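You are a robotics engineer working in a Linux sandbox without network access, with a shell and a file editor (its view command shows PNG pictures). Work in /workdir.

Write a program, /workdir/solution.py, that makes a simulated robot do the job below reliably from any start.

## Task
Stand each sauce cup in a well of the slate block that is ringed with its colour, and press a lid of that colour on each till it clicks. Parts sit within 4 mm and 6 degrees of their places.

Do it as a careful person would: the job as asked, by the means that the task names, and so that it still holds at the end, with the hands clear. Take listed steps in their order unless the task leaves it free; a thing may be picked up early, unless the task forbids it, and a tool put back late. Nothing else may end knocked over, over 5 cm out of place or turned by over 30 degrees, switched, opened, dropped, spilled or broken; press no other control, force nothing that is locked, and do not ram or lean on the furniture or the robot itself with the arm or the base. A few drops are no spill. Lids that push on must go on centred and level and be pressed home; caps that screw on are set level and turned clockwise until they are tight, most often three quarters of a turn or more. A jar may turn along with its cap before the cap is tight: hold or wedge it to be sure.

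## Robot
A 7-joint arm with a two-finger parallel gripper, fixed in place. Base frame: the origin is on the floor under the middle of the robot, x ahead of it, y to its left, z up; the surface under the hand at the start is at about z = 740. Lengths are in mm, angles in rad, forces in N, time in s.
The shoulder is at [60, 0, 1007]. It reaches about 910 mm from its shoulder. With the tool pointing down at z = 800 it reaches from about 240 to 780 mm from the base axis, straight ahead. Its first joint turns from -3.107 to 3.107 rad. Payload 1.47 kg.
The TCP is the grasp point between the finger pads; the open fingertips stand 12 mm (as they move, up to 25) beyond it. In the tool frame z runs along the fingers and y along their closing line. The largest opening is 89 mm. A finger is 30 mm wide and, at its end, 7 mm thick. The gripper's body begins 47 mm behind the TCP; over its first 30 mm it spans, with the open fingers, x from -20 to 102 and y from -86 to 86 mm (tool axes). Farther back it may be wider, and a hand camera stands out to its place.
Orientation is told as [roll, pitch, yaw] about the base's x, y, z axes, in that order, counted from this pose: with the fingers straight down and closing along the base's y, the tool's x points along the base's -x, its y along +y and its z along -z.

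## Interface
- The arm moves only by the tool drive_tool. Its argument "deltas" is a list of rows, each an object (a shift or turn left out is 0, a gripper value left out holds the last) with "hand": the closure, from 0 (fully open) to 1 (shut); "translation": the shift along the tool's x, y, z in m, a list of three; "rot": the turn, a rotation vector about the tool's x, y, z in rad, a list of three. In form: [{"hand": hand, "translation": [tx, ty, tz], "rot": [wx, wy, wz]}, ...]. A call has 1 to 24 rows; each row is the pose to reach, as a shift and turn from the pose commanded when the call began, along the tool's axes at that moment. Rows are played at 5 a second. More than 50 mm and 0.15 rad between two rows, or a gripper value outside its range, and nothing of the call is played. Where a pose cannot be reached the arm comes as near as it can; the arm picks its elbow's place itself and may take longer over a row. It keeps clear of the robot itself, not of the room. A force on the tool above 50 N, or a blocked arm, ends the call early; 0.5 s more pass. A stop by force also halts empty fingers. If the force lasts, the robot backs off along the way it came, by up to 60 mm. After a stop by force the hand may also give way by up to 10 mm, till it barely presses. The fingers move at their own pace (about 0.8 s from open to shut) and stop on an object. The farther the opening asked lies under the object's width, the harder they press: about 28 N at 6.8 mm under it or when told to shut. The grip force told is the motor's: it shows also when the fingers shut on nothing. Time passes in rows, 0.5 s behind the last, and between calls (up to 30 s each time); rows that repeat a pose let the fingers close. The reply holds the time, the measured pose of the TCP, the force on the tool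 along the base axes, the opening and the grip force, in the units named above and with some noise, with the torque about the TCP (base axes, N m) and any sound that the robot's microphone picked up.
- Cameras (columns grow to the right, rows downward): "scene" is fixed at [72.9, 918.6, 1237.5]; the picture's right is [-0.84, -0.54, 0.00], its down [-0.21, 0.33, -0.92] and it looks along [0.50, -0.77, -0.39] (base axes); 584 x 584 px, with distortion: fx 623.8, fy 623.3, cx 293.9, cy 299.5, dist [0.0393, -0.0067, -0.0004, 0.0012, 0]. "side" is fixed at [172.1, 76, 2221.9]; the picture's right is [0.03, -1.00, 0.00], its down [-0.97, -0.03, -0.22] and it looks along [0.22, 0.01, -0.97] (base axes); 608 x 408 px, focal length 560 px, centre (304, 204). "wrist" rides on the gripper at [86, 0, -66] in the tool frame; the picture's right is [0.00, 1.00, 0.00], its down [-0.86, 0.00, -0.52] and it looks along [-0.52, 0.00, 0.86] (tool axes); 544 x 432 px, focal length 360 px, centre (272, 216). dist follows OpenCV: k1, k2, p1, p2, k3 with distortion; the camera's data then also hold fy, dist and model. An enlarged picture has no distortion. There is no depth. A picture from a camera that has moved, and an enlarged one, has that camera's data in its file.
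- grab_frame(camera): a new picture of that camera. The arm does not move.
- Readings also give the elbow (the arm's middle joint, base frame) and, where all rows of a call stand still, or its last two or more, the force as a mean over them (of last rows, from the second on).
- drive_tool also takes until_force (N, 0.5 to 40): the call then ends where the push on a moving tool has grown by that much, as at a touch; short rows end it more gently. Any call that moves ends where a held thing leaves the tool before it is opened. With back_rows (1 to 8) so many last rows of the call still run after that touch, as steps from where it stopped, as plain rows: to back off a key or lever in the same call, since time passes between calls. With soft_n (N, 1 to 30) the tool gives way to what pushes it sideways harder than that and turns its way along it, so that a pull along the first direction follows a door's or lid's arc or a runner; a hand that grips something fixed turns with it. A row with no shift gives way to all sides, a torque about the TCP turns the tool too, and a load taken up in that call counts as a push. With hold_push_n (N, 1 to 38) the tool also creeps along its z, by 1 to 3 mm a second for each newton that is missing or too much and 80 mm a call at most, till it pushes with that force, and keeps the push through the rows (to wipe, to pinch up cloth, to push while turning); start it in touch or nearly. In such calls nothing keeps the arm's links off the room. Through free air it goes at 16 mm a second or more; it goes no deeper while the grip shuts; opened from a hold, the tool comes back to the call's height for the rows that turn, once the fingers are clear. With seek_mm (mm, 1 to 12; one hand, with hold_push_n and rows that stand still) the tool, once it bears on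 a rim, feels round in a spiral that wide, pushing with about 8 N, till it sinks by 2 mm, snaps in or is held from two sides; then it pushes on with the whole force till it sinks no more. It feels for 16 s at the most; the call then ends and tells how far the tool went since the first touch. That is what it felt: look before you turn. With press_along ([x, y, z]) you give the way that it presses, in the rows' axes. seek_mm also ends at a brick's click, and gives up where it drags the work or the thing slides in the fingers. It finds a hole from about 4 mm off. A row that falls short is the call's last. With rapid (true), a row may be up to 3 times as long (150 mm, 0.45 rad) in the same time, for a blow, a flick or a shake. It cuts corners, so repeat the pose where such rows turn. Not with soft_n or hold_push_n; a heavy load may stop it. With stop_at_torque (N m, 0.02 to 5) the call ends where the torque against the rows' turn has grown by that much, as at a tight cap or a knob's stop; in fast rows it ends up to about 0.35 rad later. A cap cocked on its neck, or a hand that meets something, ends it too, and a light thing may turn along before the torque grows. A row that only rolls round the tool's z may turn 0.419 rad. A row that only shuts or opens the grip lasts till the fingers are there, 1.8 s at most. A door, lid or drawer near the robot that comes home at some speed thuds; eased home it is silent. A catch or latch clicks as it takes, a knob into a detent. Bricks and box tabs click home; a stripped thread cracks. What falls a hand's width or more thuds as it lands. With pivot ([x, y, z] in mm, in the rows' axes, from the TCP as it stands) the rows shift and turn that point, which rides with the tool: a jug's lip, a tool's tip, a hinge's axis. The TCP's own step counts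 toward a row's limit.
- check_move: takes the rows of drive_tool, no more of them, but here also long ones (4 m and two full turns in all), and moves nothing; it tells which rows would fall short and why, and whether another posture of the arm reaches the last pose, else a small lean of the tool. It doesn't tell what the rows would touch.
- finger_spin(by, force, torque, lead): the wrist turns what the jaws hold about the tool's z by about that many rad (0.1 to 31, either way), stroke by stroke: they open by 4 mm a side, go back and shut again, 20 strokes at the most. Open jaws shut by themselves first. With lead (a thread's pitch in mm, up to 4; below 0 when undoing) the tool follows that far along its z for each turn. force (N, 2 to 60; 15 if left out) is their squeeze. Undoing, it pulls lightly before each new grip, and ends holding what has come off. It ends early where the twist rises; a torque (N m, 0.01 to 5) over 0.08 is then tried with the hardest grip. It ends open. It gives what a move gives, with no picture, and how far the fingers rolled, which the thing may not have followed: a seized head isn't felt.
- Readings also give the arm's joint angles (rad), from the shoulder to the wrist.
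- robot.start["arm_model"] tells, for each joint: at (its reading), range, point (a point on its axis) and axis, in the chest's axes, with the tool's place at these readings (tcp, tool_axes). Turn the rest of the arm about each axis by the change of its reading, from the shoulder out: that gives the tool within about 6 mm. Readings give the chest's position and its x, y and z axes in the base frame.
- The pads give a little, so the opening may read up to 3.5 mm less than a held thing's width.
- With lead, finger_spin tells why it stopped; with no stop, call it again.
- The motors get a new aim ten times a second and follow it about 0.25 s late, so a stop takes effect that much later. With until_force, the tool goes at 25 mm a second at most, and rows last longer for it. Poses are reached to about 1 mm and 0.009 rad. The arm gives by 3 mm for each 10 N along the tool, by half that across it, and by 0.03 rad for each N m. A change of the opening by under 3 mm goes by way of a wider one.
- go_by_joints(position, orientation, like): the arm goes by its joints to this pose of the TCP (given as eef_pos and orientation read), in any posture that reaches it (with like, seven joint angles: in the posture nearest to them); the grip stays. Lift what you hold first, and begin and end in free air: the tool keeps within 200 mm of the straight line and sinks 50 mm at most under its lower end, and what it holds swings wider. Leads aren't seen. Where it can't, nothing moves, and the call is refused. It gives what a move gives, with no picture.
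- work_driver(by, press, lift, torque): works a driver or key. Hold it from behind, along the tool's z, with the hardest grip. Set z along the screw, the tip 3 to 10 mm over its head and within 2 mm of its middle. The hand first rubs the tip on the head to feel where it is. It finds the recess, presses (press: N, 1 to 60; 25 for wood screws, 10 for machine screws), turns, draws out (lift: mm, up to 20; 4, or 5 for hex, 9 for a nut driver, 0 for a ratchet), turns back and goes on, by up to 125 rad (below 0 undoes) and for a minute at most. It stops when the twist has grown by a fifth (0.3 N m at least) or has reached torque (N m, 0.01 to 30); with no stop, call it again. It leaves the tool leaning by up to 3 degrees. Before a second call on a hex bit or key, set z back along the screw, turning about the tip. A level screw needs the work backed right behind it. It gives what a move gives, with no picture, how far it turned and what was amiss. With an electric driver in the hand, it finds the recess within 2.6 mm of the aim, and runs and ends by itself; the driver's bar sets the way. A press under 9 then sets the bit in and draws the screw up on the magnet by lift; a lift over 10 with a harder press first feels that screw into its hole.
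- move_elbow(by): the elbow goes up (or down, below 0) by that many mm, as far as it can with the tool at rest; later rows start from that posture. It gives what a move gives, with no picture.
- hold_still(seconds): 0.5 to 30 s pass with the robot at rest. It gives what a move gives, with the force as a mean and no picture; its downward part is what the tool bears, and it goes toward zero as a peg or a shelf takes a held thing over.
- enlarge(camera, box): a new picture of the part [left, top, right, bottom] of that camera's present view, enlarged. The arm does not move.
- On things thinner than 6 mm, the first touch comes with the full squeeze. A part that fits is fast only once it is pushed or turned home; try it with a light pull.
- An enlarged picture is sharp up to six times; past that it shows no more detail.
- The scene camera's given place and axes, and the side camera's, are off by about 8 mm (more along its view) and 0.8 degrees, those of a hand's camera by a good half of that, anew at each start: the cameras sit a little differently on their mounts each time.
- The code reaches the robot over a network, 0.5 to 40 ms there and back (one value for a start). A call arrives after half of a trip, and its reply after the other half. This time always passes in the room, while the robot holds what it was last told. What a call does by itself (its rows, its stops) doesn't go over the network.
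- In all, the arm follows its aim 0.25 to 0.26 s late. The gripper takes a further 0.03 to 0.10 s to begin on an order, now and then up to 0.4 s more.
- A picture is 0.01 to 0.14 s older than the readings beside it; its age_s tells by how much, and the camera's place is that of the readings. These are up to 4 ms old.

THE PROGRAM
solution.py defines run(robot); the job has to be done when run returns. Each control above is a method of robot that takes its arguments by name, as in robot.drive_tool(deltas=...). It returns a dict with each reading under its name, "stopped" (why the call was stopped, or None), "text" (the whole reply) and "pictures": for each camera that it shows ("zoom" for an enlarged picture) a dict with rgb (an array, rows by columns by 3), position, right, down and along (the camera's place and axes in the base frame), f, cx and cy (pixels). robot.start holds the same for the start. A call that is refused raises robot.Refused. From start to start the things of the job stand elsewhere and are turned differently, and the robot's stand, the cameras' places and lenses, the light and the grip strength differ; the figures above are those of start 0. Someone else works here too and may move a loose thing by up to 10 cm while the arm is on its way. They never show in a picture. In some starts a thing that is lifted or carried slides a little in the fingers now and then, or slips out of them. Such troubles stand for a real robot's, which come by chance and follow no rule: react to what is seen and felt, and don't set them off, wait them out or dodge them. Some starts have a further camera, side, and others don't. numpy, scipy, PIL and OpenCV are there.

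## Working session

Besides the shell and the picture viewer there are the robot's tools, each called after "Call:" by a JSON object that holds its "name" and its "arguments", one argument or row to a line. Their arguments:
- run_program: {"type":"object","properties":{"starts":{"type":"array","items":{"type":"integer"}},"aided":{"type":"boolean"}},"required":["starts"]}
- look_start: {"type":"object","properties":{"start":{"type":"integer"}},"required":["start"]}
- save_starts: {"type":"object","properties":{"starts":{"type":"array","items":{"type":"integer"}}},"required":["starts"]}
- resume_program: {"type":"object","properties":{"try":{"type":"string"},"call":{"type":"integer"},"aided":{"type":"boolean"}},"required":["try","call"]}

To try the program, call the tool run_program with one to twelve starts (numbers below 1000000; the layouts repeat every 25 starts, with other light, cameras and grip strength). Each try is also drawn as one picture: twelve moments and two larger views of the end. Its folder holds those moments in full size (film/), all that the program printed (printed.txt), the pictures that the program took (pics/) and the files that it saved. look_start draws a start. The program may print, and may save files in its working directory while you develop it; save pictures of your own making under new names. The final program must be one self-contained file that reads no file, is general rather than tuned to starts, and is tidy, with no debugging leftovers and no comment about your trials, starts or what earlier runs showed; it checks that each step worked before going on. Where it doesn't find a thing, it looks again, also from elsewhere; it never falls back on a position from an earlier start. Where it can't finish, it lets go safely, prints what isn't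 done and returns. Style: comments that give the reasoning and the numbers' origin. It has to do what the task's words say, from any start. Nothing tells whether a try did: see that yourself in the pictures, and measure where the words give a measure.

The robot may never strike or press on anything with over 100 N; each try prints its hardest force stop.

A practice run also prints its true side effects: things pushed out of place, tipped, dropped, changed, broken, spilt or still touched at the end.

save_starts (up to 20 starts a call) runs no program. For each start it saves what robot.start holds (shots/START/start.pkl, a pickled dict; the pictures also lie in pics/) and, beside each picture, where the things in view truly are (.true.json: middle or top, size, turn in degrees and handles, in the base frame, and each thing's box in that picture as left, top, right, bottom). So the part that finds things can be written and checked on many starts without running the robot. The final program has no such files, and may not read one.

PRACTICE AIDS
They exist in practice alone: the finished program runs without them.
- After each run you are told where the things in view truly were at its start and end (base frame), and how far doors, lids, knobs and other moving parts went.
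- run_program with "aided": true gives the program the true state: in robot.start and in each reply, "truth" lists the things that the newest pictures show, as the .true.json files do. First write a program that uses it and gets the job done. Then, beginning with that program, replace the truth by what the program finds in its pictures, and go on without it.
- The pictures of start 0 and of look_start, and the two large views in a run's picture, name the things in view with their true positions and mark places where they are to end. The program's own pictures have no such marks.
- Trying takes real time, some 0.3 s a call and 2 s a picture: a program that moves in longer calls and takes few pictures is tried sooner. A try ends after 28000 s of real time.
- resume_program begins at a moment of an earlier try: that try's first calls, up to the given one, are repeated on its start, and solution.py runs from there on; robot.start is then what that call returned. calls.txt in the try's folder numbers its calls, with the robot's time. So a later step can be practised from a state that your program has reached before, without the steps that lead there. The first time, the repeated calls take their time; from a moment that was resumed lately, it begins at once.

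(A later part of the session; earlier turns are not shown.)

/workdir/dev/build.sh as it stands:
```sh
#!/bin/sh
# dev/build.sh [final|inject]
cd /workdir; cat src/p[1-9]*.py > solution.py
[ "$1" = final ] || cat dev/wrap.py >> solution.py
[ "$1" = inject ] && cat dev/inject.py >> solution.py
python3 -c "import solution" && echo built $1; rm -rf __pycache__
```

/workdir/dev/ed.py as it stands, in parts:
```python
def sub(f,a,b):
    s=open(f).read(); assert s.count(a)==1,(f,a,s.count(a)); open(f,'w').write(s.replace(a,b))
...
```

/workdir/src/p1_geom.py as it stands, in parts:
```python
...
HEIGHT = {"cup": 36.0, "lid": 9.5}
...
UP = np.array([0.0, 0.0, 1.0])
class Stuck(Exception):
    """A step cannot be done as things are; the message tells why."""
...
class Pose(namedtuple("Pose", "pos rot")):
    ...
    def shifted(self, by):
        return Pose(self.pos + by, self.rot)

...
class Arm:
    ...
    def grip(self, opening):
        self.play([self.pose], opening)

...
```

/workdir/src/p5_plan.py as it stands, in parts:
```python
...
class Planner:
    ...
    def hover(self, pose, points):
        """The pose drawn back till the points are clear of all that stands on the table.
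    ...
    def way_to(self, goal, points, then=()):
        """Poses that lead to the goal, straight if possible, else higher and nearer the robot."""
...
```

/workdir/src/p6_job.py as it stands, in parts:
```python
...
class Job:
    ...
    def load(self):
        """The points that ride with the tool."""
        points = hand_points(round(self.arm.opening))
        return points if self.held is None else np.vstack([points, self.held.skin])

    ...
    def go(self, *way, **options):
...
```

```bash
cd /workdir && cat src/p2_vision.py
```

```text
# --------------------------------------------------------------------------- pictures

COLOURS = ("red", "yellow", "cream")

# Red less green, blue less green and brightness. Hue counts most, so shadows mislead less.
EDGE_MIX = np.float32([[1.6, -1.6, 0], [0, -1.2, 1.2], [0.35, 0.35, 0]]).T

# The plan is a picture of the table from above that covers all that the arm can reach.
PLAN_ORIGIN, PLAN_STEP, PLAN_SIZE = np.array([150.0, -850.0]), 2.0, (450, 850)


def ramp(values, zero, one):
    return np.clip((values - zero) / (one - zero), 0, 1)


def tones(rgb):
    """Log of red/green, of blue/green and of green. Shade changes only the last of them."""
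    logs = np.log(cv2.GaussianBlur(rgb, (0, 0), 0.8) + 6)
    return np.dstack([logs[..., 0] - logs[..., 1], logs[..., 2] - logs[..., 1], logs[..., 1]])


def wood_tone(views):
    """The commonest warm tone is the table's; it serves as the grey card."""
    seen = np.vstack([tones(v.rgb)[::4, ::4].reshape(-1, 3) for v in views])
    seen = seen[(seen[:, 2] > np.log(45)) & (seen[:, 0] - seen[:, 1] > 0.12)]
    counts, reds, blues = np.histogram2d(*seen[:, :2].T, bins=100, range=[[-1, 1]] * 2)
    i, j = np.unravel_index(cv2.GaussianBlur(counts, (0, 0), 2).argmax(), counts.shape)
    near = np.linalg.norm(seen[:, :2] - [reds[i], blues[j]], axis=1) < 0.08
    return np.median(seen[near], axis=0)


class View:
    """A picture of the hand camera, with its geometry and the materials that it shows."""

    def __init__(self, picture, tool, opening, mount_error, wood):
        axes = np.c_[picture["right"], picture["down"], picture["along"]]
        self.told = Pose(np.array(picture["position"]), Rotation.from_matrix(axes).as_matrix())
        self.pose = self.told.then(mount_error)
        self.tool = tool
        self.focal = picture["f"]
        self.centre = np.array([picture["cx"], picture["cy"]]) - 0.5     # as array indices
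        self.rgb = picture["rgb"].astype(np.float32)
        self.wood = wood
        self.open = np.ones(self.rgb.shape[:2], np.float32)
        for low, high in finger_boxes(opening)[:6]:
            self.hide(tool.outer(list(product(*zip(low, high)))), 5)

    def project(self, points):
        local = self.pose.inner(points)
        return local[..., :2] / np.maximum(local[..., 2:], 5.0) * self.focal + self.centre

    def on_level(self, point, z):
        """Where the line of sight through the point meets the height z."""
        ray = point - self.pose.pos
        return self.pose.pos + ray * (z - self.pose.pos[2]) / ray[2]

    def hide(self, points, margin):
        """Leaves out what a convex thing covers, and a margin of pixels round it."""
        hull = cv2.convexHull(np.round(self.project(points)).astype(np.int32))
        cv2.fillConvexPoly(self.open, hull, 0)
        cv2.polylines(self.open, [hull], True, 0, 2 * margin)

    def without(self, parts):
        """The same view, less what the parts cover."""
        view = copy(self)
        view.open = self.open.copy()
        for part in parts:
            if self.pose.inner(part.skin)[:, 2].min() > 20:
                view.hide(part.skin, 3)
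        return view

    @staticmethod
    def sample(image, pixels):
        grid = pixels.reshape(len(pixels), -1, 2).astype(np.float32)
        values = cv2.remap(image, grid, None, cv2.INTER_LINEAR)
        return values.reshape(pixels.shape[:-1] + image.shape[2:])

    def sees(self, points):
        """The share of the points that are in sight."""
        return float(np.mean(self.sample(self.open, self.project(np.atleast_2d(points))) > 0.5))

    def share(self, material, points):
        """The share of the material at those of the points that are in sight."""
        pixels = self.project(points)
        weight = self.sample(self.open, pixels)
        return float(self.sample(self.materials[material], pixels) @ weight / (weight.sum() + 1e-6))

    @cached_property
    def materials(self):
        """For each material, how much each pixel looks like it (0 to 1).

        The bounds lie between the materials' tones, taken relative to the wood's.
        """
        red, blue, light = (tones(self.rgb) - self.wood).astype(np.float32).transpose(2, 0, 1)
        pale = ramp(blue - red, 0.10, 0.22) * ramp(red, 0.0, -0.05) * ramp(blue, 0.62, 0.48)
        warm = ramp(red, -0.08, -0.02) * ramp(red, 0.34, 0.24)
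        return {"red": ramp(red, 0.20, 0.34),
                "yellow": ramp(blue, -0.16, -0.34) * ramp(red, 0.34, 0.20),
                "cream": pale * ramp(light, -0.55, -0.25),
                "blue": ramp(blue, 0.48, 0.62),
                "brown": warm * ramp(blue + red, 0.10, 0.20),
                "dark": ramp(light + red, -0.3, -0.8)}

    @cached_property
    def slopes(self):
        """The products xx, xy and yy of the picture's slopes; any clear edge gives 1."""
        mixed = cv2.GaussianBlur(np.log(self.rgb + 25), (0, 0), 1.2) @ EDGE_MIX
        dy, dx = np.gradient(mixed, axis=(0, 1))
        products = np.dstack([(a * b).sum(axis=2) for a, b in ((dx, dx), (dx, dy), (dy, dy))])
        return products / (products[..., :1] + products[..., 2:] + 0.025 ** 2)

    def plan(self, image, z):
        """The image as it lies on the plan at the height z."""
        corners = np.float32([[0, 0], [1, 0], [0, 1]]) * PLAN_STEP + PLAN_ORIGIN
        origin, along, across = self.pose.inner(np.c_[corners, np.full(3, z)])
        lens = np.c_[self.focal * np.eye(3, 2), [*self.centre, 1]]
        return cv2.warpPerspective(image, lens @ np.c_[along - origin, across - origin, origin],
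                                   PLAN_SIZE, flags=cv2.INTER_LINEAR | cv2.WARP_INVERSE_MAP)


def showing(views, points):
    """The three views that show the points best. Under 35 degrees, things hide each other."""
    steep = [v for v in views if unit(v.pose.pos - np.mean(points, axis=0))[2] > 0.57]
    return sorted((v for v in steep if v.sees(points) > 0.6), key=lambda v: -v.sees(points))[:3]


def mosaic(views, material, z):
    seen = sum(v.plan(v.open, z) for v in views)
    return sum(v.plan(v.materials[material] * v.open, z) for v in views) / np.maximum(seen, 0.5)


def best_match(plan, pattern, reach, yaws):
    """Finds the place and yaw at which a pattern fits the plan best.

    pattern(x, y) lists pairs of an area and its weight; the score is the weighted sum of the
    plan's means over the areas: 1 at best, and a third of that where much is hidden.
    Gives (score, x, y, yaw).
    """
    ticks = np.arange(-round(reach / PLAN_STEP), round(reach / PLAN_STEP) + 1) * PLAN_STEP
    x, y = np.meshgrid(ticks, ticks)
    matches = []
    for yaw in yaws:
        cos, sin = np.cos(yaw), np.sin(yaw)
        kernel = sum(area * weight / area.sum()
                     for area, weight in pattern(cos * x + sin * y, cos * y - sin * x))
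        scores = cv2.filter2D(plan, -1, kernel.astype(np.float32), borderType=cv2.BORDER_CONSTANT)
        _, score, _, cell = cv2.minMaxLoc(scores)
        matches.append((score, *(PLAN_ORIGIN + np.array(cell) * PLAN_STEP), yaw))
    return max(matches)


# --------------------------------------------------------------------------- fitting outlines

# An outline is a function (pose, view) -> points and tangents, in the thing's own axes, of
# the edges that the view should show.

# A fit's score is the share of its outline that shows.
GOOD = 0.6              # true fits in sharp pictures score 0.6 to 0.9
SURE = 0.5              # false ones seldom score more
LIKELY = 0.38           # enough where a thing is expected, but blurred, shaded or partly hidden

Edges = namedtuple("Edges", "points normals offsets strengths")
Fit = namedtuple("Fit", "pose score")


def find_edges(view, outline, pose, spread, darker_outside=False):
    """Looks for the picture's edge across each point of an outline, within about spread mm.

    Gives the points that are in sight, their normals in space, how far along them the edges
    lie, and how distinct these are (0 to 1).
    """
    local, tangents = outline(pose, view)
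    points, tangents = pose.outer(local), tangents @ pose.rot.T
    normals = unit(np.cross(points - view.pose.pos, tangents))
    pixels = view.project(points)
    across = view.project(points + normals) - pixels
    along = view.project(points + tangents) - pixels
    # Half a pixel to a step, yet no more steps than a wide search needs.
    step = max(0.5 / np.median(np.linalg.norm(across, axis=1)), spread / 8)
    count = int(np.ceil(2 * spread / step)) + 3
    offsets = np.arange(-count, count + 1) * step
    lines = pixels[:, None] + across[:, None] * offsets[:, None]
    seen = view.sample(view.open, lines) > 0.99
    # Three lines side by side even out grain and the herbs in the sauce.
    rgb = sum(view.sample(view.rgb, lines + along[:, None] * side) for side in (-0.9, 0, 0.9)) / 3
    # Slopes count relative to the line's level; the offset keeps dark grain from looking large.
    level = rgb.mean(axis=1, keepdims=True) + 25
    slopes = gaussian_filter1d(rgb, 1.3, axis=1, order=1) / level @ EDGE_MIX
    contrast = np.linalg.norm(slopes, axis=2) * minimum_filter1d(seen, 7, axis=1)
    if darker_outside:
        contrast *= slopes[..., 2] < 0
    before, here, after = contrast[:, :-2], contrast[:, 1:-1], contrast[:, 2:]
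    # A contrast of 0.014, about a tenth in brightness, counts as half an edge.
    strength = here ** 2 / (here ** 2 + 0.014 ** 2) * (here >= before) * (here >= after)
    merit = strength * here ** 0.25 * np.exp(-0.5 * (offsets[1:-1] / spread) ** 2)
    best = np.arange(len(points)), merit.argmax(axis=1)
    between = (after - before)[best] / (2 * (2 * here - before - after)[best] + 1e-9)
    found = offsets[1:-1][best[1]] + np.clip(between, -0.5, 0.5) * step
    keep = seen[:, count - 3:count + 4].all(axis=1)
    return Edges(points[keep], normals[keep], found[keep], strength[best][keep])


def stack(edge_sets):
    return tuple(np.concatenate(column) for column in zip(*edge_sets))


def join(edge_sets):
    return Edges(*stack(edge_sets))


def leverage(edges, frame):
    """How each edge point moves along its normal as the thing shifts and turns in a frame."""
    return np.c_[edges.normals @ frame.rot,
                 np.cross(edges.points - frame.pos, edges.normals) @ frame.rot]


def robust_step(matrix, edges, spread, doubt, so_far):
    """The change that brings an outline onto its edges, heedless of stray ones.

    doubt tells how far each unknown may be from its first guess, and so_far how far it
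    has come.
    """
    prior = np.diag(1 / np.maximum(doubt, 1e-5) ** 2)
    noise = max(0.5, spread / 2)
    change = np.zeros(len(doubt))
    for scale in (1.5, 0.7, 0.4):
        misfit = (edges.offsets - matrix @ change) / (scale * spread)
        weighted = matrix.T * (edges.strengths / (1 + misfit ** 2) ** 2 / noise ** 2)
        change = np.linalg.solve(weighted @ matrix + prior,
                                 weighted @ edges.offsets - prior @ so_far)
    return change


def support(edges, tolerance):
    """The share of an outline that has a distinct edge on it. A few points prove little."""
    return float(np.sum(edges.strengths * np.exp(-0.5 * (edges.offsets / tolerance) ** 2))
                 / max(len(edges.offsets), 50))


def fit(views, outline, pose, doubt, spreads, frame=None, **options):
    """Moves a thing from the given pose till its outline lies on the edges of all views.

    doubt holds three shifts and three turns, along the axes of frame and about its origin
    (by default the base axes and the thing's origin); a zero keeps that one as it is.
    """
    frame = frame or Pose(pose.pos, np.eye(3))
    in_frame = frame.inverse().then(pose)
    so_far = np.zeros(6)
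    for spread in spreads:
        edges = join(find_edges(v, outline, pose, spread, **options) for v in views)
        change = robust_step(leverage(edges, frame), edges, spread, doubt, so_far)
        so_far += change
        frame = frame.then(Pose(change[:3], turn(change[3:])))
        pose = frame.then(in_frame)
    edges = join(find_edges(v, outline, pose, spreads[-1], **options) for v in views)
    return Fit(pose, support(edges, 0.6 * spreads[-1]))


def circle_edge(radius, height, count):
    points = circle(radius, height, count)
    return points, np.cross(UP, points) / radius


def line_edges(corners, count):
    corners, shares = np.array(corners, float), (np.arange(count)[:, None] + 0.5) / count
    return stack((a + (b - a) * shares, np.tile(unit(b - a), (count, 1)))
                 for a, b in zip(corners, corners[1:]))


def rectangle_edges(size_x, size_y, height, count):
    return line_edges([(i * size_x / 2, j * size_y / 2, height)
                       for i, j in ((1, 1), (1, -1), (-1, -1), (-1, 1), (1, 1))], count)


# --------------------------------------------------------------------------- block, boards, leaflet

ON_TABLE = np.array([20, 20, 0, 0, 0, 0.2])     # the doubt of a thing that can only slide
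WELLS = np.array([(i * WELL_PITCH, j * WELL_PITCH, 0) for i in (-1, 0, 1) for j in (-0.5, 0.5)])
RING_BAND = circle(RING_RADII[1] - 2.5, RING_HEIGHT, 24)


def ring_outline(_pose, _view):
    """The rings' outer edges, which neither cups nor lids cover from above."""
    points, tangents = circle_edge(RING_RADII[1], RING_HEIGHT, 40)
    return np.vstack([points + well for well in WELLS]), np.tile(tangents, (len(WELLS), 1))


def block_outline(pose, view):
    """The rings, and those edges of the slate that stand out against the table behind it.

    They run clockwise, so that their dark side is the same as the rings'.
    """
    points, tangents = rectangle_edges(*BLOCK_SIZE, 40)
    far = np.sum((pose.inner(view.pose.pos) - points) * np.cross(UP, tangents), axis=1) < 0
    return stack([ring_outline(pose, view), (points[far], tangents[far])])


def fit_block(views, pose, spreads=(4, 2, 1, 0.7)):
    return fit(views, block_outline, pose, ON_TABLE, spreads, darker_outside=True)


def find_block(views, table):
    """The block is the dark rectangle with six light rings. Gives its rough pose, or None."""
    def pattern(x, y):
        radius = np.min([np.hypot(x - wx, y - wy) for wx, wy, _ in WELLS], axis=0)
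        edge = np.maximum(np.abs(x) - BLOCK_SIZE[0] / 2, np.abs(y) - BLOCK_SIZE[1] / 2)
        return [((edge < 0) & (radius > RING_RADII[1] + 2), 1.0),
                ((radius > RING_RADII[0]) & (radius < RING_RADII[1]), -0.7),
                ((edge > 4) & (edge < 16), -0.3)]

    score, x, y, yaw = best_match(mosaic(views, "dark", table + RING_HEIGHT), pattern, 176,
                                  np.radians(np.arange(0, 180, 3)))
    return level_pose(x, y, table, yaw) if score > 0.3 else None


def calibrate(views, block):
    """Finds how the camera sits on its mount, and with that the block's true pose.

    The rings are level and must come out in one place, however the hand is turned and
    tilted. Gives the mount's error and the block's fit.
    """
    error = Pose(np.zeros(3), np.eye(3))
    # For the mount, twice its described error; the block may shift and turn, but not tilt.
    doubt = np.array([10, 10, 15, 0.02, 0.02, 0.02, 30, 30, 30, 0, 0, 0.2])
    so_far = np.zeros(12)
    for spread in (7, 7, 5, 3, 2, 1, 1, 0.7, 0.7):
        for view in views:
            view.pose = view.told.then(error)
        sets = [find_edges(v, ring_outline, block, spread, darker_outside=True) for v in views]
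        matrix = np.vstack([np.c_[-leverage(e, v.pose), leverage(e, block)]
                            for e, v in zip(sets, views)])
        change = robust_step(matrix, join(sets), spread, doubt, so_far)
        so_far += change
        error = error.then(Pose(change[:3], turn(change[3:6])))
        block = block.then(Pose(change[6:9], turn(change[9:])))
    for view in views:
        view.pose = view.told.then(error)
    return error, fit_block(views, block, (0.7,))


def ring_colours(views, block):
    rings = [block.outer(RING_BAND + well) for well in WELLS]
    return [max(COLOURS, key=lambda c: sum(v.share(c, ring) for v in views)) for ring in rings]


def ring_match(views, block, colours):
    """The share of the rings in sight that has the expected colour."""
    rings = [block.outer(RING_BAND + well) for well in WELLS]
    shares, weights = zip(*((v.share(colour, ring), v.sees(ring) + 1e-6)
                            for v in views for colour, ring in zip(colours, rings)))
    return np.average(shares, weights=weights)


def find_tabletop(views, table, known):
    """The outline round the known one and all the wood in sight; beyond lie floor and wall."""
    seen = sum(v.plan(v.open, table) for v in views) > 0.5
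    wood = seen & (sum(mosaic(views, m, table) for m in views[0].materials) < 0.3)
    cells = np.argwhere(cv2.morphologyEx(np.uint8(wood), cv2.MORPH_OPEN, np.ones((15, 15))).T)
    return cv2.convexHull(np.float32(np.vstack([known, PLAN_ORIGIN + cells * PLAN_STEP])))[:, 0]


def find_boards(views, table):
    """The poses of the two boards; a finger must not come down on their edges."""
    half_x, half_y, height = BOARD_SIZE[0] / 2, BOARD_SIZE[1] / 2, BOARD_SIZE[2]

    def pattern(x, y):
        edge = np.maximum(np.abs(x) - half_x, np.abs(y) - half_y)
        return [(edge < 0, 0.5), ((edge > -16) & (edge < 0), 0.5), ((edge > 0) & (edge < 16), -1.0)]

    def outline(_pose, _view):
        return rectangle_edges(2 * half_x, 2 * half_y, height - 1, 20)

    boards = []
    for material in ("blue", "brown"):
        score, x, y, yaw = best_match(mosaic(views, material, table + height), pattern, 184,
                                      np.radians(np.arange(0, 180, 4)))
        if score > 0.3:
            rough = level_pose(x, y, table, yaw)
            boards.append(fit(views, outline, rough, ON_TABLE, (5, 3, 2)).pose)
    return boards


def find_leaflet(views, table):
    """The pose of the middle of the sheet's lower edge, x pointing to its back; or None."""
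    half, rise = LEAFLET_SIZE[1] / 2, LEAFLET_SIZE[2]

    def pattern(x, y):
        # The ends tell the sheet's lower edge from the foot of the wall, which runs on.
        within, beside = np.abs(y) < half, np.abs(np.abs(y) - half - 30) < 25
        return [(within & (x > 0) & (x < 16), 1.0), (within & (x < 0) & (x > -12), -0.8),
                (beside & (x > 0) & (x < 16), -0.6)]

    def outline(_pose, _view):
        return line_edges([(LEAFLET_SLOPE / 2, half, rise / 2), (0, half, 1), (0, -half, 1),
                           (LEAFLET_SLOPE / 2, -half, rise / 2)], 30)

    score, x, y, yaw = best_match(mosaic(views, "cream", table), pattern, 270,
                                  np.radians(np.arange(-60, 61, 2)))
    if score < 0.35:
        return None
    return fit(views, outline, level_pose(x, y, table, yaw), ON_TABLE, (8, 5, 3, 2)).pose
```

```bash
cd /workdir && cat src/p4_scene.py src/p5_plan.py; cat dev/wrap.py dev/inject.py; cat dev/ed.py
```

```text
# --------------------------------------------------------------------------- what stands where

CLEAR_SPOT = 0.42       # parts give spots of 0.7 and more, the block's rings about 0.35
CLUTTER_HEIGHT = 57.0   # the tallest that a part gets: a cup that lies on a board
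SEAT_HEIGHT = {"cup": BLOCK_SIZE[2] - WELL_DEPTH,
               "lid": BLOCK_SIZE[2] - WELL_DEPTH + HEIGHT["cup"] - LID_OVERLAP}
MOST_OFFSET, MOST_TILT = 4.0, np.radians(6)     # from the task


class Scene:
    """What is known of the table and the things on it."""

    def __init__(self):
        self.table = TABLE_GUESS
        self.tabletop = np.zeros((0, 2))
        self.block = self.leaflet = None
        self.boards = []
        self.rings = []         # the colour of each well
        self.loose = []         # the parts that are not in their places yet
        self.placed = {}        # (kind, well): the part's pose in the block's axes

    def seat(self, kind, well):
        """Where a part belongs. A cup has play in its well, so a lid's place follows the cup."""
        x, y, _ = self.placed["cup", well].pos if kind == "lid" else WELLS[well]
        return self.block.then(level_pose(x, y, SEAT_HEIGHT[kind]))

    def placed_part(self, kind, well):
        return Part(kind, self.rings[well], self.block.then(self.placed[kind, well]))

    def all_parts(self):
        return self.loose + [self.placed_part(*key) for key in self.placed]

    def open_wells(self, kind, colour=None):
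        """The wells that wait for such a part."""
        return [well for well, ring in enumerate(self.rings)
                if colour in (None, ring) and (kind, well) not in self.placed
                and (kind == "cup" or ("cup", well) in self.placed)]

    def sits_in(self, part, well):
        return (length(part.pose.pos - self.seat(part.kind, well).pos) < MOST_OFFSET
                and part.tilt < MOST_TILT)

    def note_placed(self, part, well):
        x, y, _ = self.block.inner(part.face)
        self.placed[part.kind, well] = level_pose(x, y, SEAT_HEIGHT[part.kind])

    def strike_off(self, kind, well):
        """Counts a placed part as loose again, so that it gets a close look."""
        self.loose.append(self.placed_part(kind, well))
        del self.placed[kind, well]

    def over_block(self, place):
        return clearance([[*place[:2], self.table]], [slab(self.block, BLOCK_SIZE)]) < 0

    def forget(self, part):
        self.loose = [other for other in self.loose if other is not part]

    def within_table(self, place):
        """How far a place lies within the table's edge."""
        return cv2.pointPolygonTest(self.tabletop, (float(place[0]), float(place[1])), True)

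    def mask_leaflet(self, view):
        """The leaflet shows printed cups and lids, which must not be taken for real ones."""
        if self.leaflet is not None:
            depth, width, height = LEAFLET_SIZE
            profile = np.vstack([np.linspace((0, 0), (LEAFLET_SLOPE, height), 12), (depth, 0)])
            points = self.leaflet.outer([(x, y, z) for x, z in profile
                                         for y in np.linspace(-width / 2, width / 2, 12)])
            points = points[view.pose.inner(points)[:, 2] > 20]
            if len(points):
                view.hide(points, 3)

    def _bounds(self, floor, margin):
        """The table up to that height over it, and the leaflet's sheet, prop and foot."""
        bounds = [slab(level_pose(z=self.table), (4000, 4000, floor))]
        if self.leaflet is not None:
            depth, width, height = LEAFLET_SIZE
            slant, extent = np.arctan2(LEAFLET_SLOPE, height), np.hypot(LEAFLET_SLOPE, height)
            sheet = self.leaflet.then(Pose(np.zeros(3), turn([0, slant, 0])))
            # The sheet counts as so thick that it cannot slip between the hand's points.
            for thickness, half in ((20, width / 2), (depth, LEAFLET_PROP / 2)):
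                bounds.append(Box(sheet, np.array([0, -half, 0]) - margin,
                                  np.array([thickness, half, extent]) + margin))
            foot = self.leaflet.then(level_pose(depth / 2))
            bounds.append(slab(foot, (depth, width, LEAFLET_FOOT)))
        return bounds

    def airspace(self):
        """The obstacles on the way. Parts get moved unseen, so any spot may hold one."""
        return self._bounds(CLUTTER_HEIGHT, 6)

    def obstacles(self, margin, but=None):
        """All that stands about, wider by the margin."""
        return (self._bounds(0, margin + 3) + [slab(self.block, BLOCK_SIZE, margin)]
                + [slab(board, BOARD_SIZE, margin / 2) for board in self.boards]
                + [Drum(p.pose, RADIUS[p.kind] + margin, HEIGHT[p.kind])
                   for p in self.all_parts() if p is not but])

    def track_block(self, views):
        """Measures the block afresh near its last place; tells whether it is there."""
        views = [v.without(self.all_parts()) for v in views]
        return self._accept_block(views, fit_block(views, self.block))

    def refind_block(self, views):
        """Looks for the block all over the table. Only the colours tell its two ends apart."""
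        rough = find_block(views, self.table)
        return rough is not None and self._accept_block(views, max(
            (fit_block(views, rough.then(level_pose(yaw=yaw))) for yaw in (0, np.pi)),
            key=lambda found: ring_match(views, found.pose, self.rings)))

    def _accept_block(self, views, found):
        good = found.score > LIKELY and ring_match(views, found.pose, self.rings) > LIKELY
        if good:
            self.block = found.pose
        return good

    def fit_seated(self, views, kind, colour, well):
        """The fit of a part that is held level and at its height by the well."""
        guess = Part(kind, colour, self.seat(kind, well))
        return best_fit(views, [guess], doubt=(3, 3, 0.3, 0.03, 0.03, 0))

    def take_stock(self, views, least=CLEAR_SPOT):
        """Brings the list of loose parts up to date wherever the views show the table."""
        known, self.loose = self.loose, []
        for part in known:
            seen_by = showing(views, part.skin)
            if seen_by:
                again = best_fit(seen_by, tilted_guesses(part, 0.2))
                self._identify(seen_by, part.colour, part.middle, [again])
            else:
                self.loose.append(part)
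        for colour, place in coloured_spots(views, self.table + 22, least):
            seen_by = showing(views, place + circle(RADIUS["cup"], 0, 12))
            if (seen_by and self.within_table(place) > 10
                    and seen_by[0].without(self.all_parts()).sees(place)):
                self._identify(seen_by, colour, place, [])

    def _identify(self, views, colour, place, expected):
        """A cup that slips from the fingers may also have dropped right into a well."""
        seated = [self.fit_seated(views, "cup", colour, well) for well in self.open_wells("cup")
                  if length(self.seat("cup", well).pos - place) < WELL_PITCH / 2]
        self._enter(views, *recognise(views, colour, place, self.table, expected + seated))

    def _enter(self, views, part, score):
        """Lists a part, unless its fit is poor or sinks into the table or another part."""
        sunk = self.table - part.skin[:, 2].min()
        if (score < SURE or sunk > 10 or not is_filled(views, part)
                or any(map(part.overlaps, self.all_parts()))):
            return
        wells = [w for w in self.open_wells("cup", part.colour)
                 if part.kind == "cup" and self.sits_in(part, w)]
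        if wells:
            self.note_placed(part, wells[0])
        else:
            self.loose.append(part._replace(pose=part.pose.shifted(UP * max(sunk, 0))))


# --------------------------------------------------------------------------- choosing poses

MOST_TWIST = 2.15       # with the elbow swung out, the last joint is then near its stop
MOST_LEAN = 1.0         # past this, the gripper's body meets the table before the pads do
HEADROOM = 12.0         # kept from all obstacles on the way; long moves arrive up to 4 mm off
# The pads bear on the widest circle and reach so far below it. That leaves their lowest
# corner 1.5 mm over a lid's underside, and 7 mm over the block at a cup in its well.
GRIP_HEIGHT = {"cup": HEIGHT["cup"], "lid": LID_TOP[1]}
GRIP_DEPTH = {"cup": 12.0, "lid": 6.9}
# 5 mm a side frees a part and leaves the fingers room between the cups.
RELEASE_OPENING = {kind: 2 * (radius + 5) for kind, radius in RADIUS.items()}

Hold = namedtuple("Hold", "pose opening hover way")


def grip_pose(kind, azimuth, pitch):
    """The tool's pose in a part's axes: closing across it, and pitched about that line.

    A pitched pad hangs down by one corner, so the hold moves toward that corner.
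    """
    depth, sin = GRIP_DEPTH[kind], max(abs(np.sin(pitch)), 1e-6)
    from_side = min(PAD_HALF_WIDTH, depth / 2 / sin)
    from_tip = min(depth, (depth - from_side * sin) / max(np.cos(pitch), 1e-6))
    rot = turn(UP * azimuth) @ turn([0, pitch, 0]) @ TOOL_DOWN
    tip = tip_length(2 * RADIUS[kind])
    touch = [np.sign(pitch) * (from_side - PAD_HALF_WIDTH), 0, tip - from_tip]
    return Pose(UP * GRIP_HEIGHT[kind] - rot @ touch, rot)


class Planner:
    """Finds poses that are in reach and clear of everything, and the ways to them."""

    def __init__(self, arm, scene):
        self.arm, self.scene = arm, scene

    def strain(self, pose):
        """A cost for leaning, twisting and stretching; infinite where the arm cannot go."""
        lean, twist = self.arm.lean_and_twist(pose)
        slack = self.arm.slack(pose)
        if abs(twist) > MOST_TWIST or slack < 3 or length(lean) > 1.3:
            return np.inf
        return 0.8 * length(lean) ** 2 + 0.04 * twist ** 2 + 0.8 * max(0, 1 - slack / 25) ** 2

    def hover(self, pose, points):
        """The pose drawn back till the points are clear of all that stands on the table.

        It goes the steepest way on which the pads pass what stands between them, or along
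        the fingers where that keeps farther from the leaflet.
        """
        lack = self.scene.table + CLUTTER_HEIGHT + HEADROOM - pose.outer(points)[:, 2].min()
        ways = [UP - pose.rot[:, 1] * pose.rot[2, 1]] + [-pose.axis] * int(pose.axis[2] < -0.5)
        leaflet = self.scene.airspace()[1:]

        def room(shift):
            return min(HEADROOM, *(self.arm.room(pose.shifted(shift * share), points, leaflet)
                                   for share in (0.5, 1)))

        return pose.shifted(max((way * max(lack, 0) / way[2] for way in ways), key=room))

    def way_to(self, goal, points, then=()):
        """Poses that lead to the goal, straight if possible, else higher and nearer the robot."""
        arm, airspace = self.arm, self.scene.airspace()
        need = min(HEADROOM, *(arm.room(p, points, airspace) for p in (arm.pose, goal))) - 3
        for pull, rise in ((0, 0), (0, 25), (70, 25), (140, 50), (240, 100)):
            detour = [p.shifted([-np.clip(p.pos[0] - 450, 0, pull), 0, rise])
                      for p in (arm.pose, goal)]
            way = detour + [goal] if rise else [goal]
            clear = all(arm.slack(p) > 0 and arm.room(p, points, airspace) > need
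                        for p in arm.path(way, 25))
            if clear and arm.can_reach(way + list(then)):
                return way
        return None

    def _first_clear(self, options, kind, riding=np.zeros((0, 3)), but=None):
        """The cheapest of the options (cost, pose, opening, margin) that can be carried out.

        The fingers must be clear both open and on the part, there and on the way down.
        """
        ranked = sorted(((cost + self.strain(pose), pose, *rest) for cost, pose, *rest in options),
                        key=itemgetter(0))
        refusals = 0
        for cost, pose, opening, margin in ranked:
            if cost == np.inf or refusals == 8:
                break
            obstacles = self.scene.obstacles(margin, but)
            points = np.vstack([hand_points(opening), hand_points(2 * RADIUS[kind])])
            if self.arm.room(pose, points, obstacles) < 0.3:
                continue
            hover = self.hover(pose, np.vstack([points, riding]))
            descent = (pose.shifted((hover.pos - pose.pos) * t) for t in (0.15, 0.4, 0.7, 1))
            if all(self.arm.room(p, points, obstacles) > 0.3 for p in descent):
                way = self.way_to(hover, np.vstack([points, riding]), [pose])
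                if way:
                    return Hold(pose, opening, hover, way)
                refusals += 1
        return None

    def to_grip(self, part):
        """A hold on the part, along its axis where reach and neighbours allow."""
        pitches = np.radians([8, 16, 24, 31, 38, 44, 49, 54, 60, 67, 75, 90, 105, 120])
        pitches = pitches[pitches < MOST_LEAN + part.tilt]
        # Where it is tight, at an extra cost: less opening, less margin and a shallower hold.
        tiers = ((0, 8, 5, 0), (0.3, 5, 2.5, 0.5), (1, 3, 0.5, 1.5),
                 (3, 2.5, 0, GRIP_DEPTH[part.kind] / 2))
        options = []
        for azimuth, pitch in product(np.radians(range(0, 360, 6)), np.r_[0, pitches, -pitches]):
            pose = part.pose.then(grip_pose(part.kind, azimuth, pitch))
            # Pitched below zero, the camera would hang low over the block.
            cost = (0.3 * abs(pitch) + pitch ** 2) * (2 if pitch < 0 else 1)
            for extra, gap, margin, rise in tiers:
                opening = 2 * (RADIUS[part.kind] + gap)
                options.append((cost + extra, pose.shifted(UP * rise), opening, margin))
        return self._first_clear(options, part.kind, but=part)

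    def to_put(self, held, target):
        """A hold that brings the held part to the target, turned about its axis at will."""
        options = []
        now = self.arm.pose.then(held.pose)
        aligned = turn(swing(now.axis, target.axis)) @ now.rot
        for yaw, (extra, margin) in product(np.radians(range(-180, 180, 15)), ((0, 3), (0.5, 0))):
            pose = Pose(target.pos, turn(target.axis * yaw) @ aligned).then(held.pose.inverse())
            options.append((extra + 0.1 * abs(yaw), pose, RELEASE_OPENING[held.kind], margin))
        return self._first_clear(options, held.kind, held.skin)

    def free_spots(self):
        """Places on the bare table with room round them, well within reach; the best first."""
        spots = np.array([self.arm.polar(np.radians(bearing), reach, self.scene.table)
                          for reach in range(340, 600, 30) for bearing in range(-66, 67, 4)])
        room = np.min([o.distance(spots + UP * 4) for o in self.scene.obstacles(0)[1:]]
                      + [[self.scene.within_table(spot) - 30 for spot in spots]], axis=0)
        merit = np.minimum(room, 100) - 0.05 * np.linalg.norm(spots - self.arm.pose.pos, axis=1)
        return [spots[i] for i in np.argsort(-merit) if room[i] > 45]

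    def to_see(self, target, distance, points, earlier, twist=None):
        """The way to a pose whose camera faces the target, from another side than earlier views."""
        arm, airspace = self.arm, self.scene.airspace()
        outward = turn(UP * arm.bearing(target))
        options = []
        for ahead, aside, turned, farther in product((0, 0.3, 0.6, 0.9, 1.2), (0, -0.35, 0.35),
                                                     np.linspace(-2, 2, 9), (0, 70)):
            rot = arm.compose(target, outward @ [aside, -ahead, 0], turned).rot
            along = rot @ CAMERA_ALONG
            pose = Pose(target - along * (distance + farther) - rot @ CAMERA_PLACE, rot)
            # Past 50 degrees from the vertical, neighbours hide the target; two views need
            # 25 degrees between them to tell heights.
            if (angle_between(along, -UP) > 0.87
                    or any(angle_between(along, view.pose.axis) < 0.44 for view in earlier)):
                continue
            effort = (0.2 * length(turn_between(arm.pose.rot, rot)) if twist is None
                      else abs(turned - twist))
            options.append((self.strain(pose) + effort + farther / 100, pose))

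        def is_clear(pose):
            sight = np.linspace(pose.outer(CAMERA_PLACE), target, 12)[:-2]
            return (arm.room(pose, points, airspace) > HEADROOM
                    and clearance(sight, airspace[1:]) > 25)

        poses = (pose for cost, pose in sorted(options, key=itemgetter(0))
                 if cost < np.inf and is_clear(pose))
        return next(filter(None, (self.way_to(pose, points) for pose in islice(poses, 8))), None)


# ---- dev logging
import time as _t, pickle as _pk, traceback as _tb
np.set_printoptions(suppress=True,precision=1,linewidth=200)
_F=None; _N=[0]; _V=[]; _T={}
def _log(*a): print(f'[{_N[0]}]',*a,file=_F,flush=True)
def _ps(p): return f'{p} {p.middle} T{np.degrees(p.tilt):.1f}'
def _fmt(x):
    if isinstance(x,Part): return _ps(x)
    if isinstance(x,Hold): return f'Hold({_fmt(x.pose)} op{x.opening} way{len(x.way)})'
    if isinstance(x,Pose):
        l,t=_J[0].arm.lean_and_twist(x); return f'{x.pos} lean{np.degrees(length(l)):.0f} tw{t:.2f} sl{_J[0].arm.slack(x):.0f}'
    if isinstance(x,View): return f'V{x.n}'
    if isinstance(x,(list,tuple)): return '['+', '.join(_fmt(y) for y in x)+']'
    if isinstance(x,float): return f'{x:.2f}'
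    return str(x)
_J=[None]
def _trace(cls,name,after=None):
    f=getattr(cls,name)
    def g(self,*a,**k):
        t0=_t.process_time()
        try: r=f(self,*a,**k)
        except Stuck as e:
            if not hasattr(e,'seen'): e.seen=1; _log('!!',name,e)
            raise
        _log(name,_fmt(a),'->',_fmt(r),after(self) if after else '',f'{_t.process_time()-t0:.1f}s'); return r
    setattr(cls,name,g)
def _held(j): return '' if j.held is None else f'held {j.held.face} ax {j.held.pose.axis*57.3} op {j.arm.opening} J {np.array(j.robot.d["joint angles"])}'
for _n in ('inspect','measure_seated','aim','stand_cup','press_lid','press_with_fingertips','set_down','recover','review_block','survey','look_round'): _trace(Job,_n)
_trace(Job,'pick',_held); _trace(Job,'measure_held',_held)
_trace(Job,'get_to_know',lambda j:f'{j.mount_error.pos} blk {j.scene.block.pos} {j.scene.rings} leaf {j.scene.leaflet and j.scene.leaflet.pos} boards {[b.pos for b in j.scene.boards]}')
_trace(Job,'feel',lambda j:f'at {j.arm.pose.pos} {j.arm.sounds} op {j.arm.opening}')
_trace(Planner,'to_grip'); _trace(Arm,'seek',lambda a:f'at {a.pose.pos} {a.sounds} {a.stopped}')
_trace(Scene,'take_stock',lambda s:'; '.join(_ps(p) for p in s.loose))
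_bf=best_fit
def best_fit(views,guesses,**k):
    r=_bf(views,guesses,**k)
    if k: _log('   fit',_fmt(views),len(guesses),_ps(r[0]),'d',r[0].face-guesses[0].face,f'{r[1]:.2f}')
    return r
_en=Scene._enter
def _enter(self,views,part,score):
    if score<.62 or not is_filled(views,part): _log('   weak',_ps(part),is_filled(views,part),f'{score:.2f}')
    return _en(self,views,part,score)
_ab=Scene._accept_block
def _acc(self,views,f):
    _log('   block',f'{f.score:.2f} {ring_match(views,f.pose,self.rings):.2f}',f.pose.pos); return _ab(self,views,f)
Scene._accept_block=_acc
_trace(Job,'unwind',lambda j:f"{j.robot.d['joint angles']} {j.arm.pose.pos}")
Scene._enter=_enter
_vi=View.__init__
def _vinit(self,picture,tool,opening,*a):
    _vi(self,picture,tool,opening,*a); self.n=len(_V)
    p=dict(picture); p['rgb']=cv2.imencode('.png',p['rgb'])[1]; _V.append((_N[0],p,tuple(tool),opening))
View.__init__=_vinit
_ji=Job.__init__
def _jinit(self,r): _J[0]=self; _ji(self,r)
Job.__init__=_jinit
class _R:
    def __init__(s,r): s.r=r; s.start=r.start; s.Refused=r.Refused; s.low=9999
    def __getattr__(s,n):
        def f(**k):
            _N[0]+=1
            d=getattr(s.r,n)(**k)
            if n=='check_move' and 'fall short' in d['text']: _log('   check:',d['text'][:260].replace('\n',' '))
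            if n=='drive_tool' and (d['stopped'] and 'until_force' not in k and 'seek_mm' not in k or 'short' in d['text']): _log('   STOP',d['text'][:400].replace('\n',' '))
            if 'heard' in d: _log('   heard',d['heard'])
            if 'elbow' in d: s.low=min(s.low,d['elbow'][2]); s.d=d
            for t in d.get('truth',[]):
                key=(t['name'],tuple(t['centre']),t['tilt'])
                if key not in _T: _T[key]=1; _log('      truth',*key)
            return d
        return f
_run=run
def run(robot):
    global _F
    _F=open('log.txt','w'); r=_R(robot)
    try: _run(r)
    except Exception: _log(_tb.format_exc()); print(_tb.format_exc()[-600:])
    j=_J[0]; s=j.scene
    print('calls',_N[0],'pics',len(_V),'t',r.d['t'],'cpu',round(_t.process_time()),'elbow',r.low)
    _pk.dump((_V,j.wood,tuple(j.mount_error),s.block and tuple(s.block),s.leaflet and tuple(s.leaflet)),open('views.pkl','wb'))

# ---- dev fault injection: drop a cup and a lid over the block
_rng=np.random.default_rng(); _cnt={'cup':0,'lid':0}; _when={'cup':_rng.integers(1,7),'lid':_rng.integers(1,7)}
_aim0=Job.aim
def _aim(self,well):
    k=self.held.kind; _cnt[k]+=1
    if _cnt[k]==_when[k]:
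        hold=self.planner.to_put(self.held,self.scene.seat(k,well))
        if hold:
            back=unit((self.arm.pose.pos-hold.hover.pos)*[1,1,0])*_rng.uniform(8,90)
            self.go(*hold.way[:-1],hold.hover.shifted(back))
            _log('!! INJECT drop',self.held,back)
            self.arm.grip(72); self.arm.move(self.arm.pose.shifted(UP*20)); self.arm.grip(0); self.check_hold()
    return _aim0(self,well)
Job.aim=_aim
# fake a moved block once; one lid with too weak a push
_pl=Job.press_lid; _n=[0]; _k=_rng.integers(1,5)
def _press(self,well):
    global SNAP_PUSH,SEEK_PUSH,TOUCH
    _n[0]+=1
    if _n[0]==_k+2:
        _log('!! INJECT block'); self.scene.block=self.scene.block.then(level_pose(*_rng.uniform(-50,50,2),0,_rng.uniform(-.3,.3)))
    if _n[0]!=_k: return _pl(self,well)
    _log('!! INJECT weak'); old=SNAP_PUSH,SEEK_PUSH,TOUCH; SNAP_PUSH,SEEK_PUSH,TOUCH=2,4,2
    try: return _pl(self,well)
    finally: SNAP_PUSH,SEEK_PUSH,TOUCH=old
Job.press_lid=_press
def sub(f,a,b):
    s=open(f).read(); assert s.count(a)==1,(f,a,s.count(a)); open(f,'w').write(s.replace(a,b))
def between(f,a,b,new):
    s=open(f).read(); assert s.count(a)==1,(f,a,s.count(a)); i=s.index(a); k=s.index(b,i+1); open(f,'w').write(s[:i]+new+s[k:])
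g,v,p,sc,pl,j=[f'/workdir/src/p{i}_{n}.py' for i,n in enumerate('geom vision parts scene plan job'.split(),1)]
```

```bash
cd /workdir/dev && cp -r ../src src_027 && python3 - <<'E'
from ed import *
sub(j,'''        arm.grip(0)
        way = planner.way_to(planner.hover(pose, points), points, [pose])
        if way is None:
            raise Stuck("the fingertips cannot get at the lid")
        self.go(*way)
''','''        # The fingers shut so high up that they cannot catch even a cocked lid.
        above = planner.hover(pose, points).shifted(UP * HEIGHT["lid"])
        way = planner.way_to(above, self.load(), [pose])
        if way is None:
            raise Stuck("the fingertips cannot get at the lid")
        self.go(*way)
        arm.grip(0)
''')
E
cd .. && dev/build.sh
```

```text
built
```

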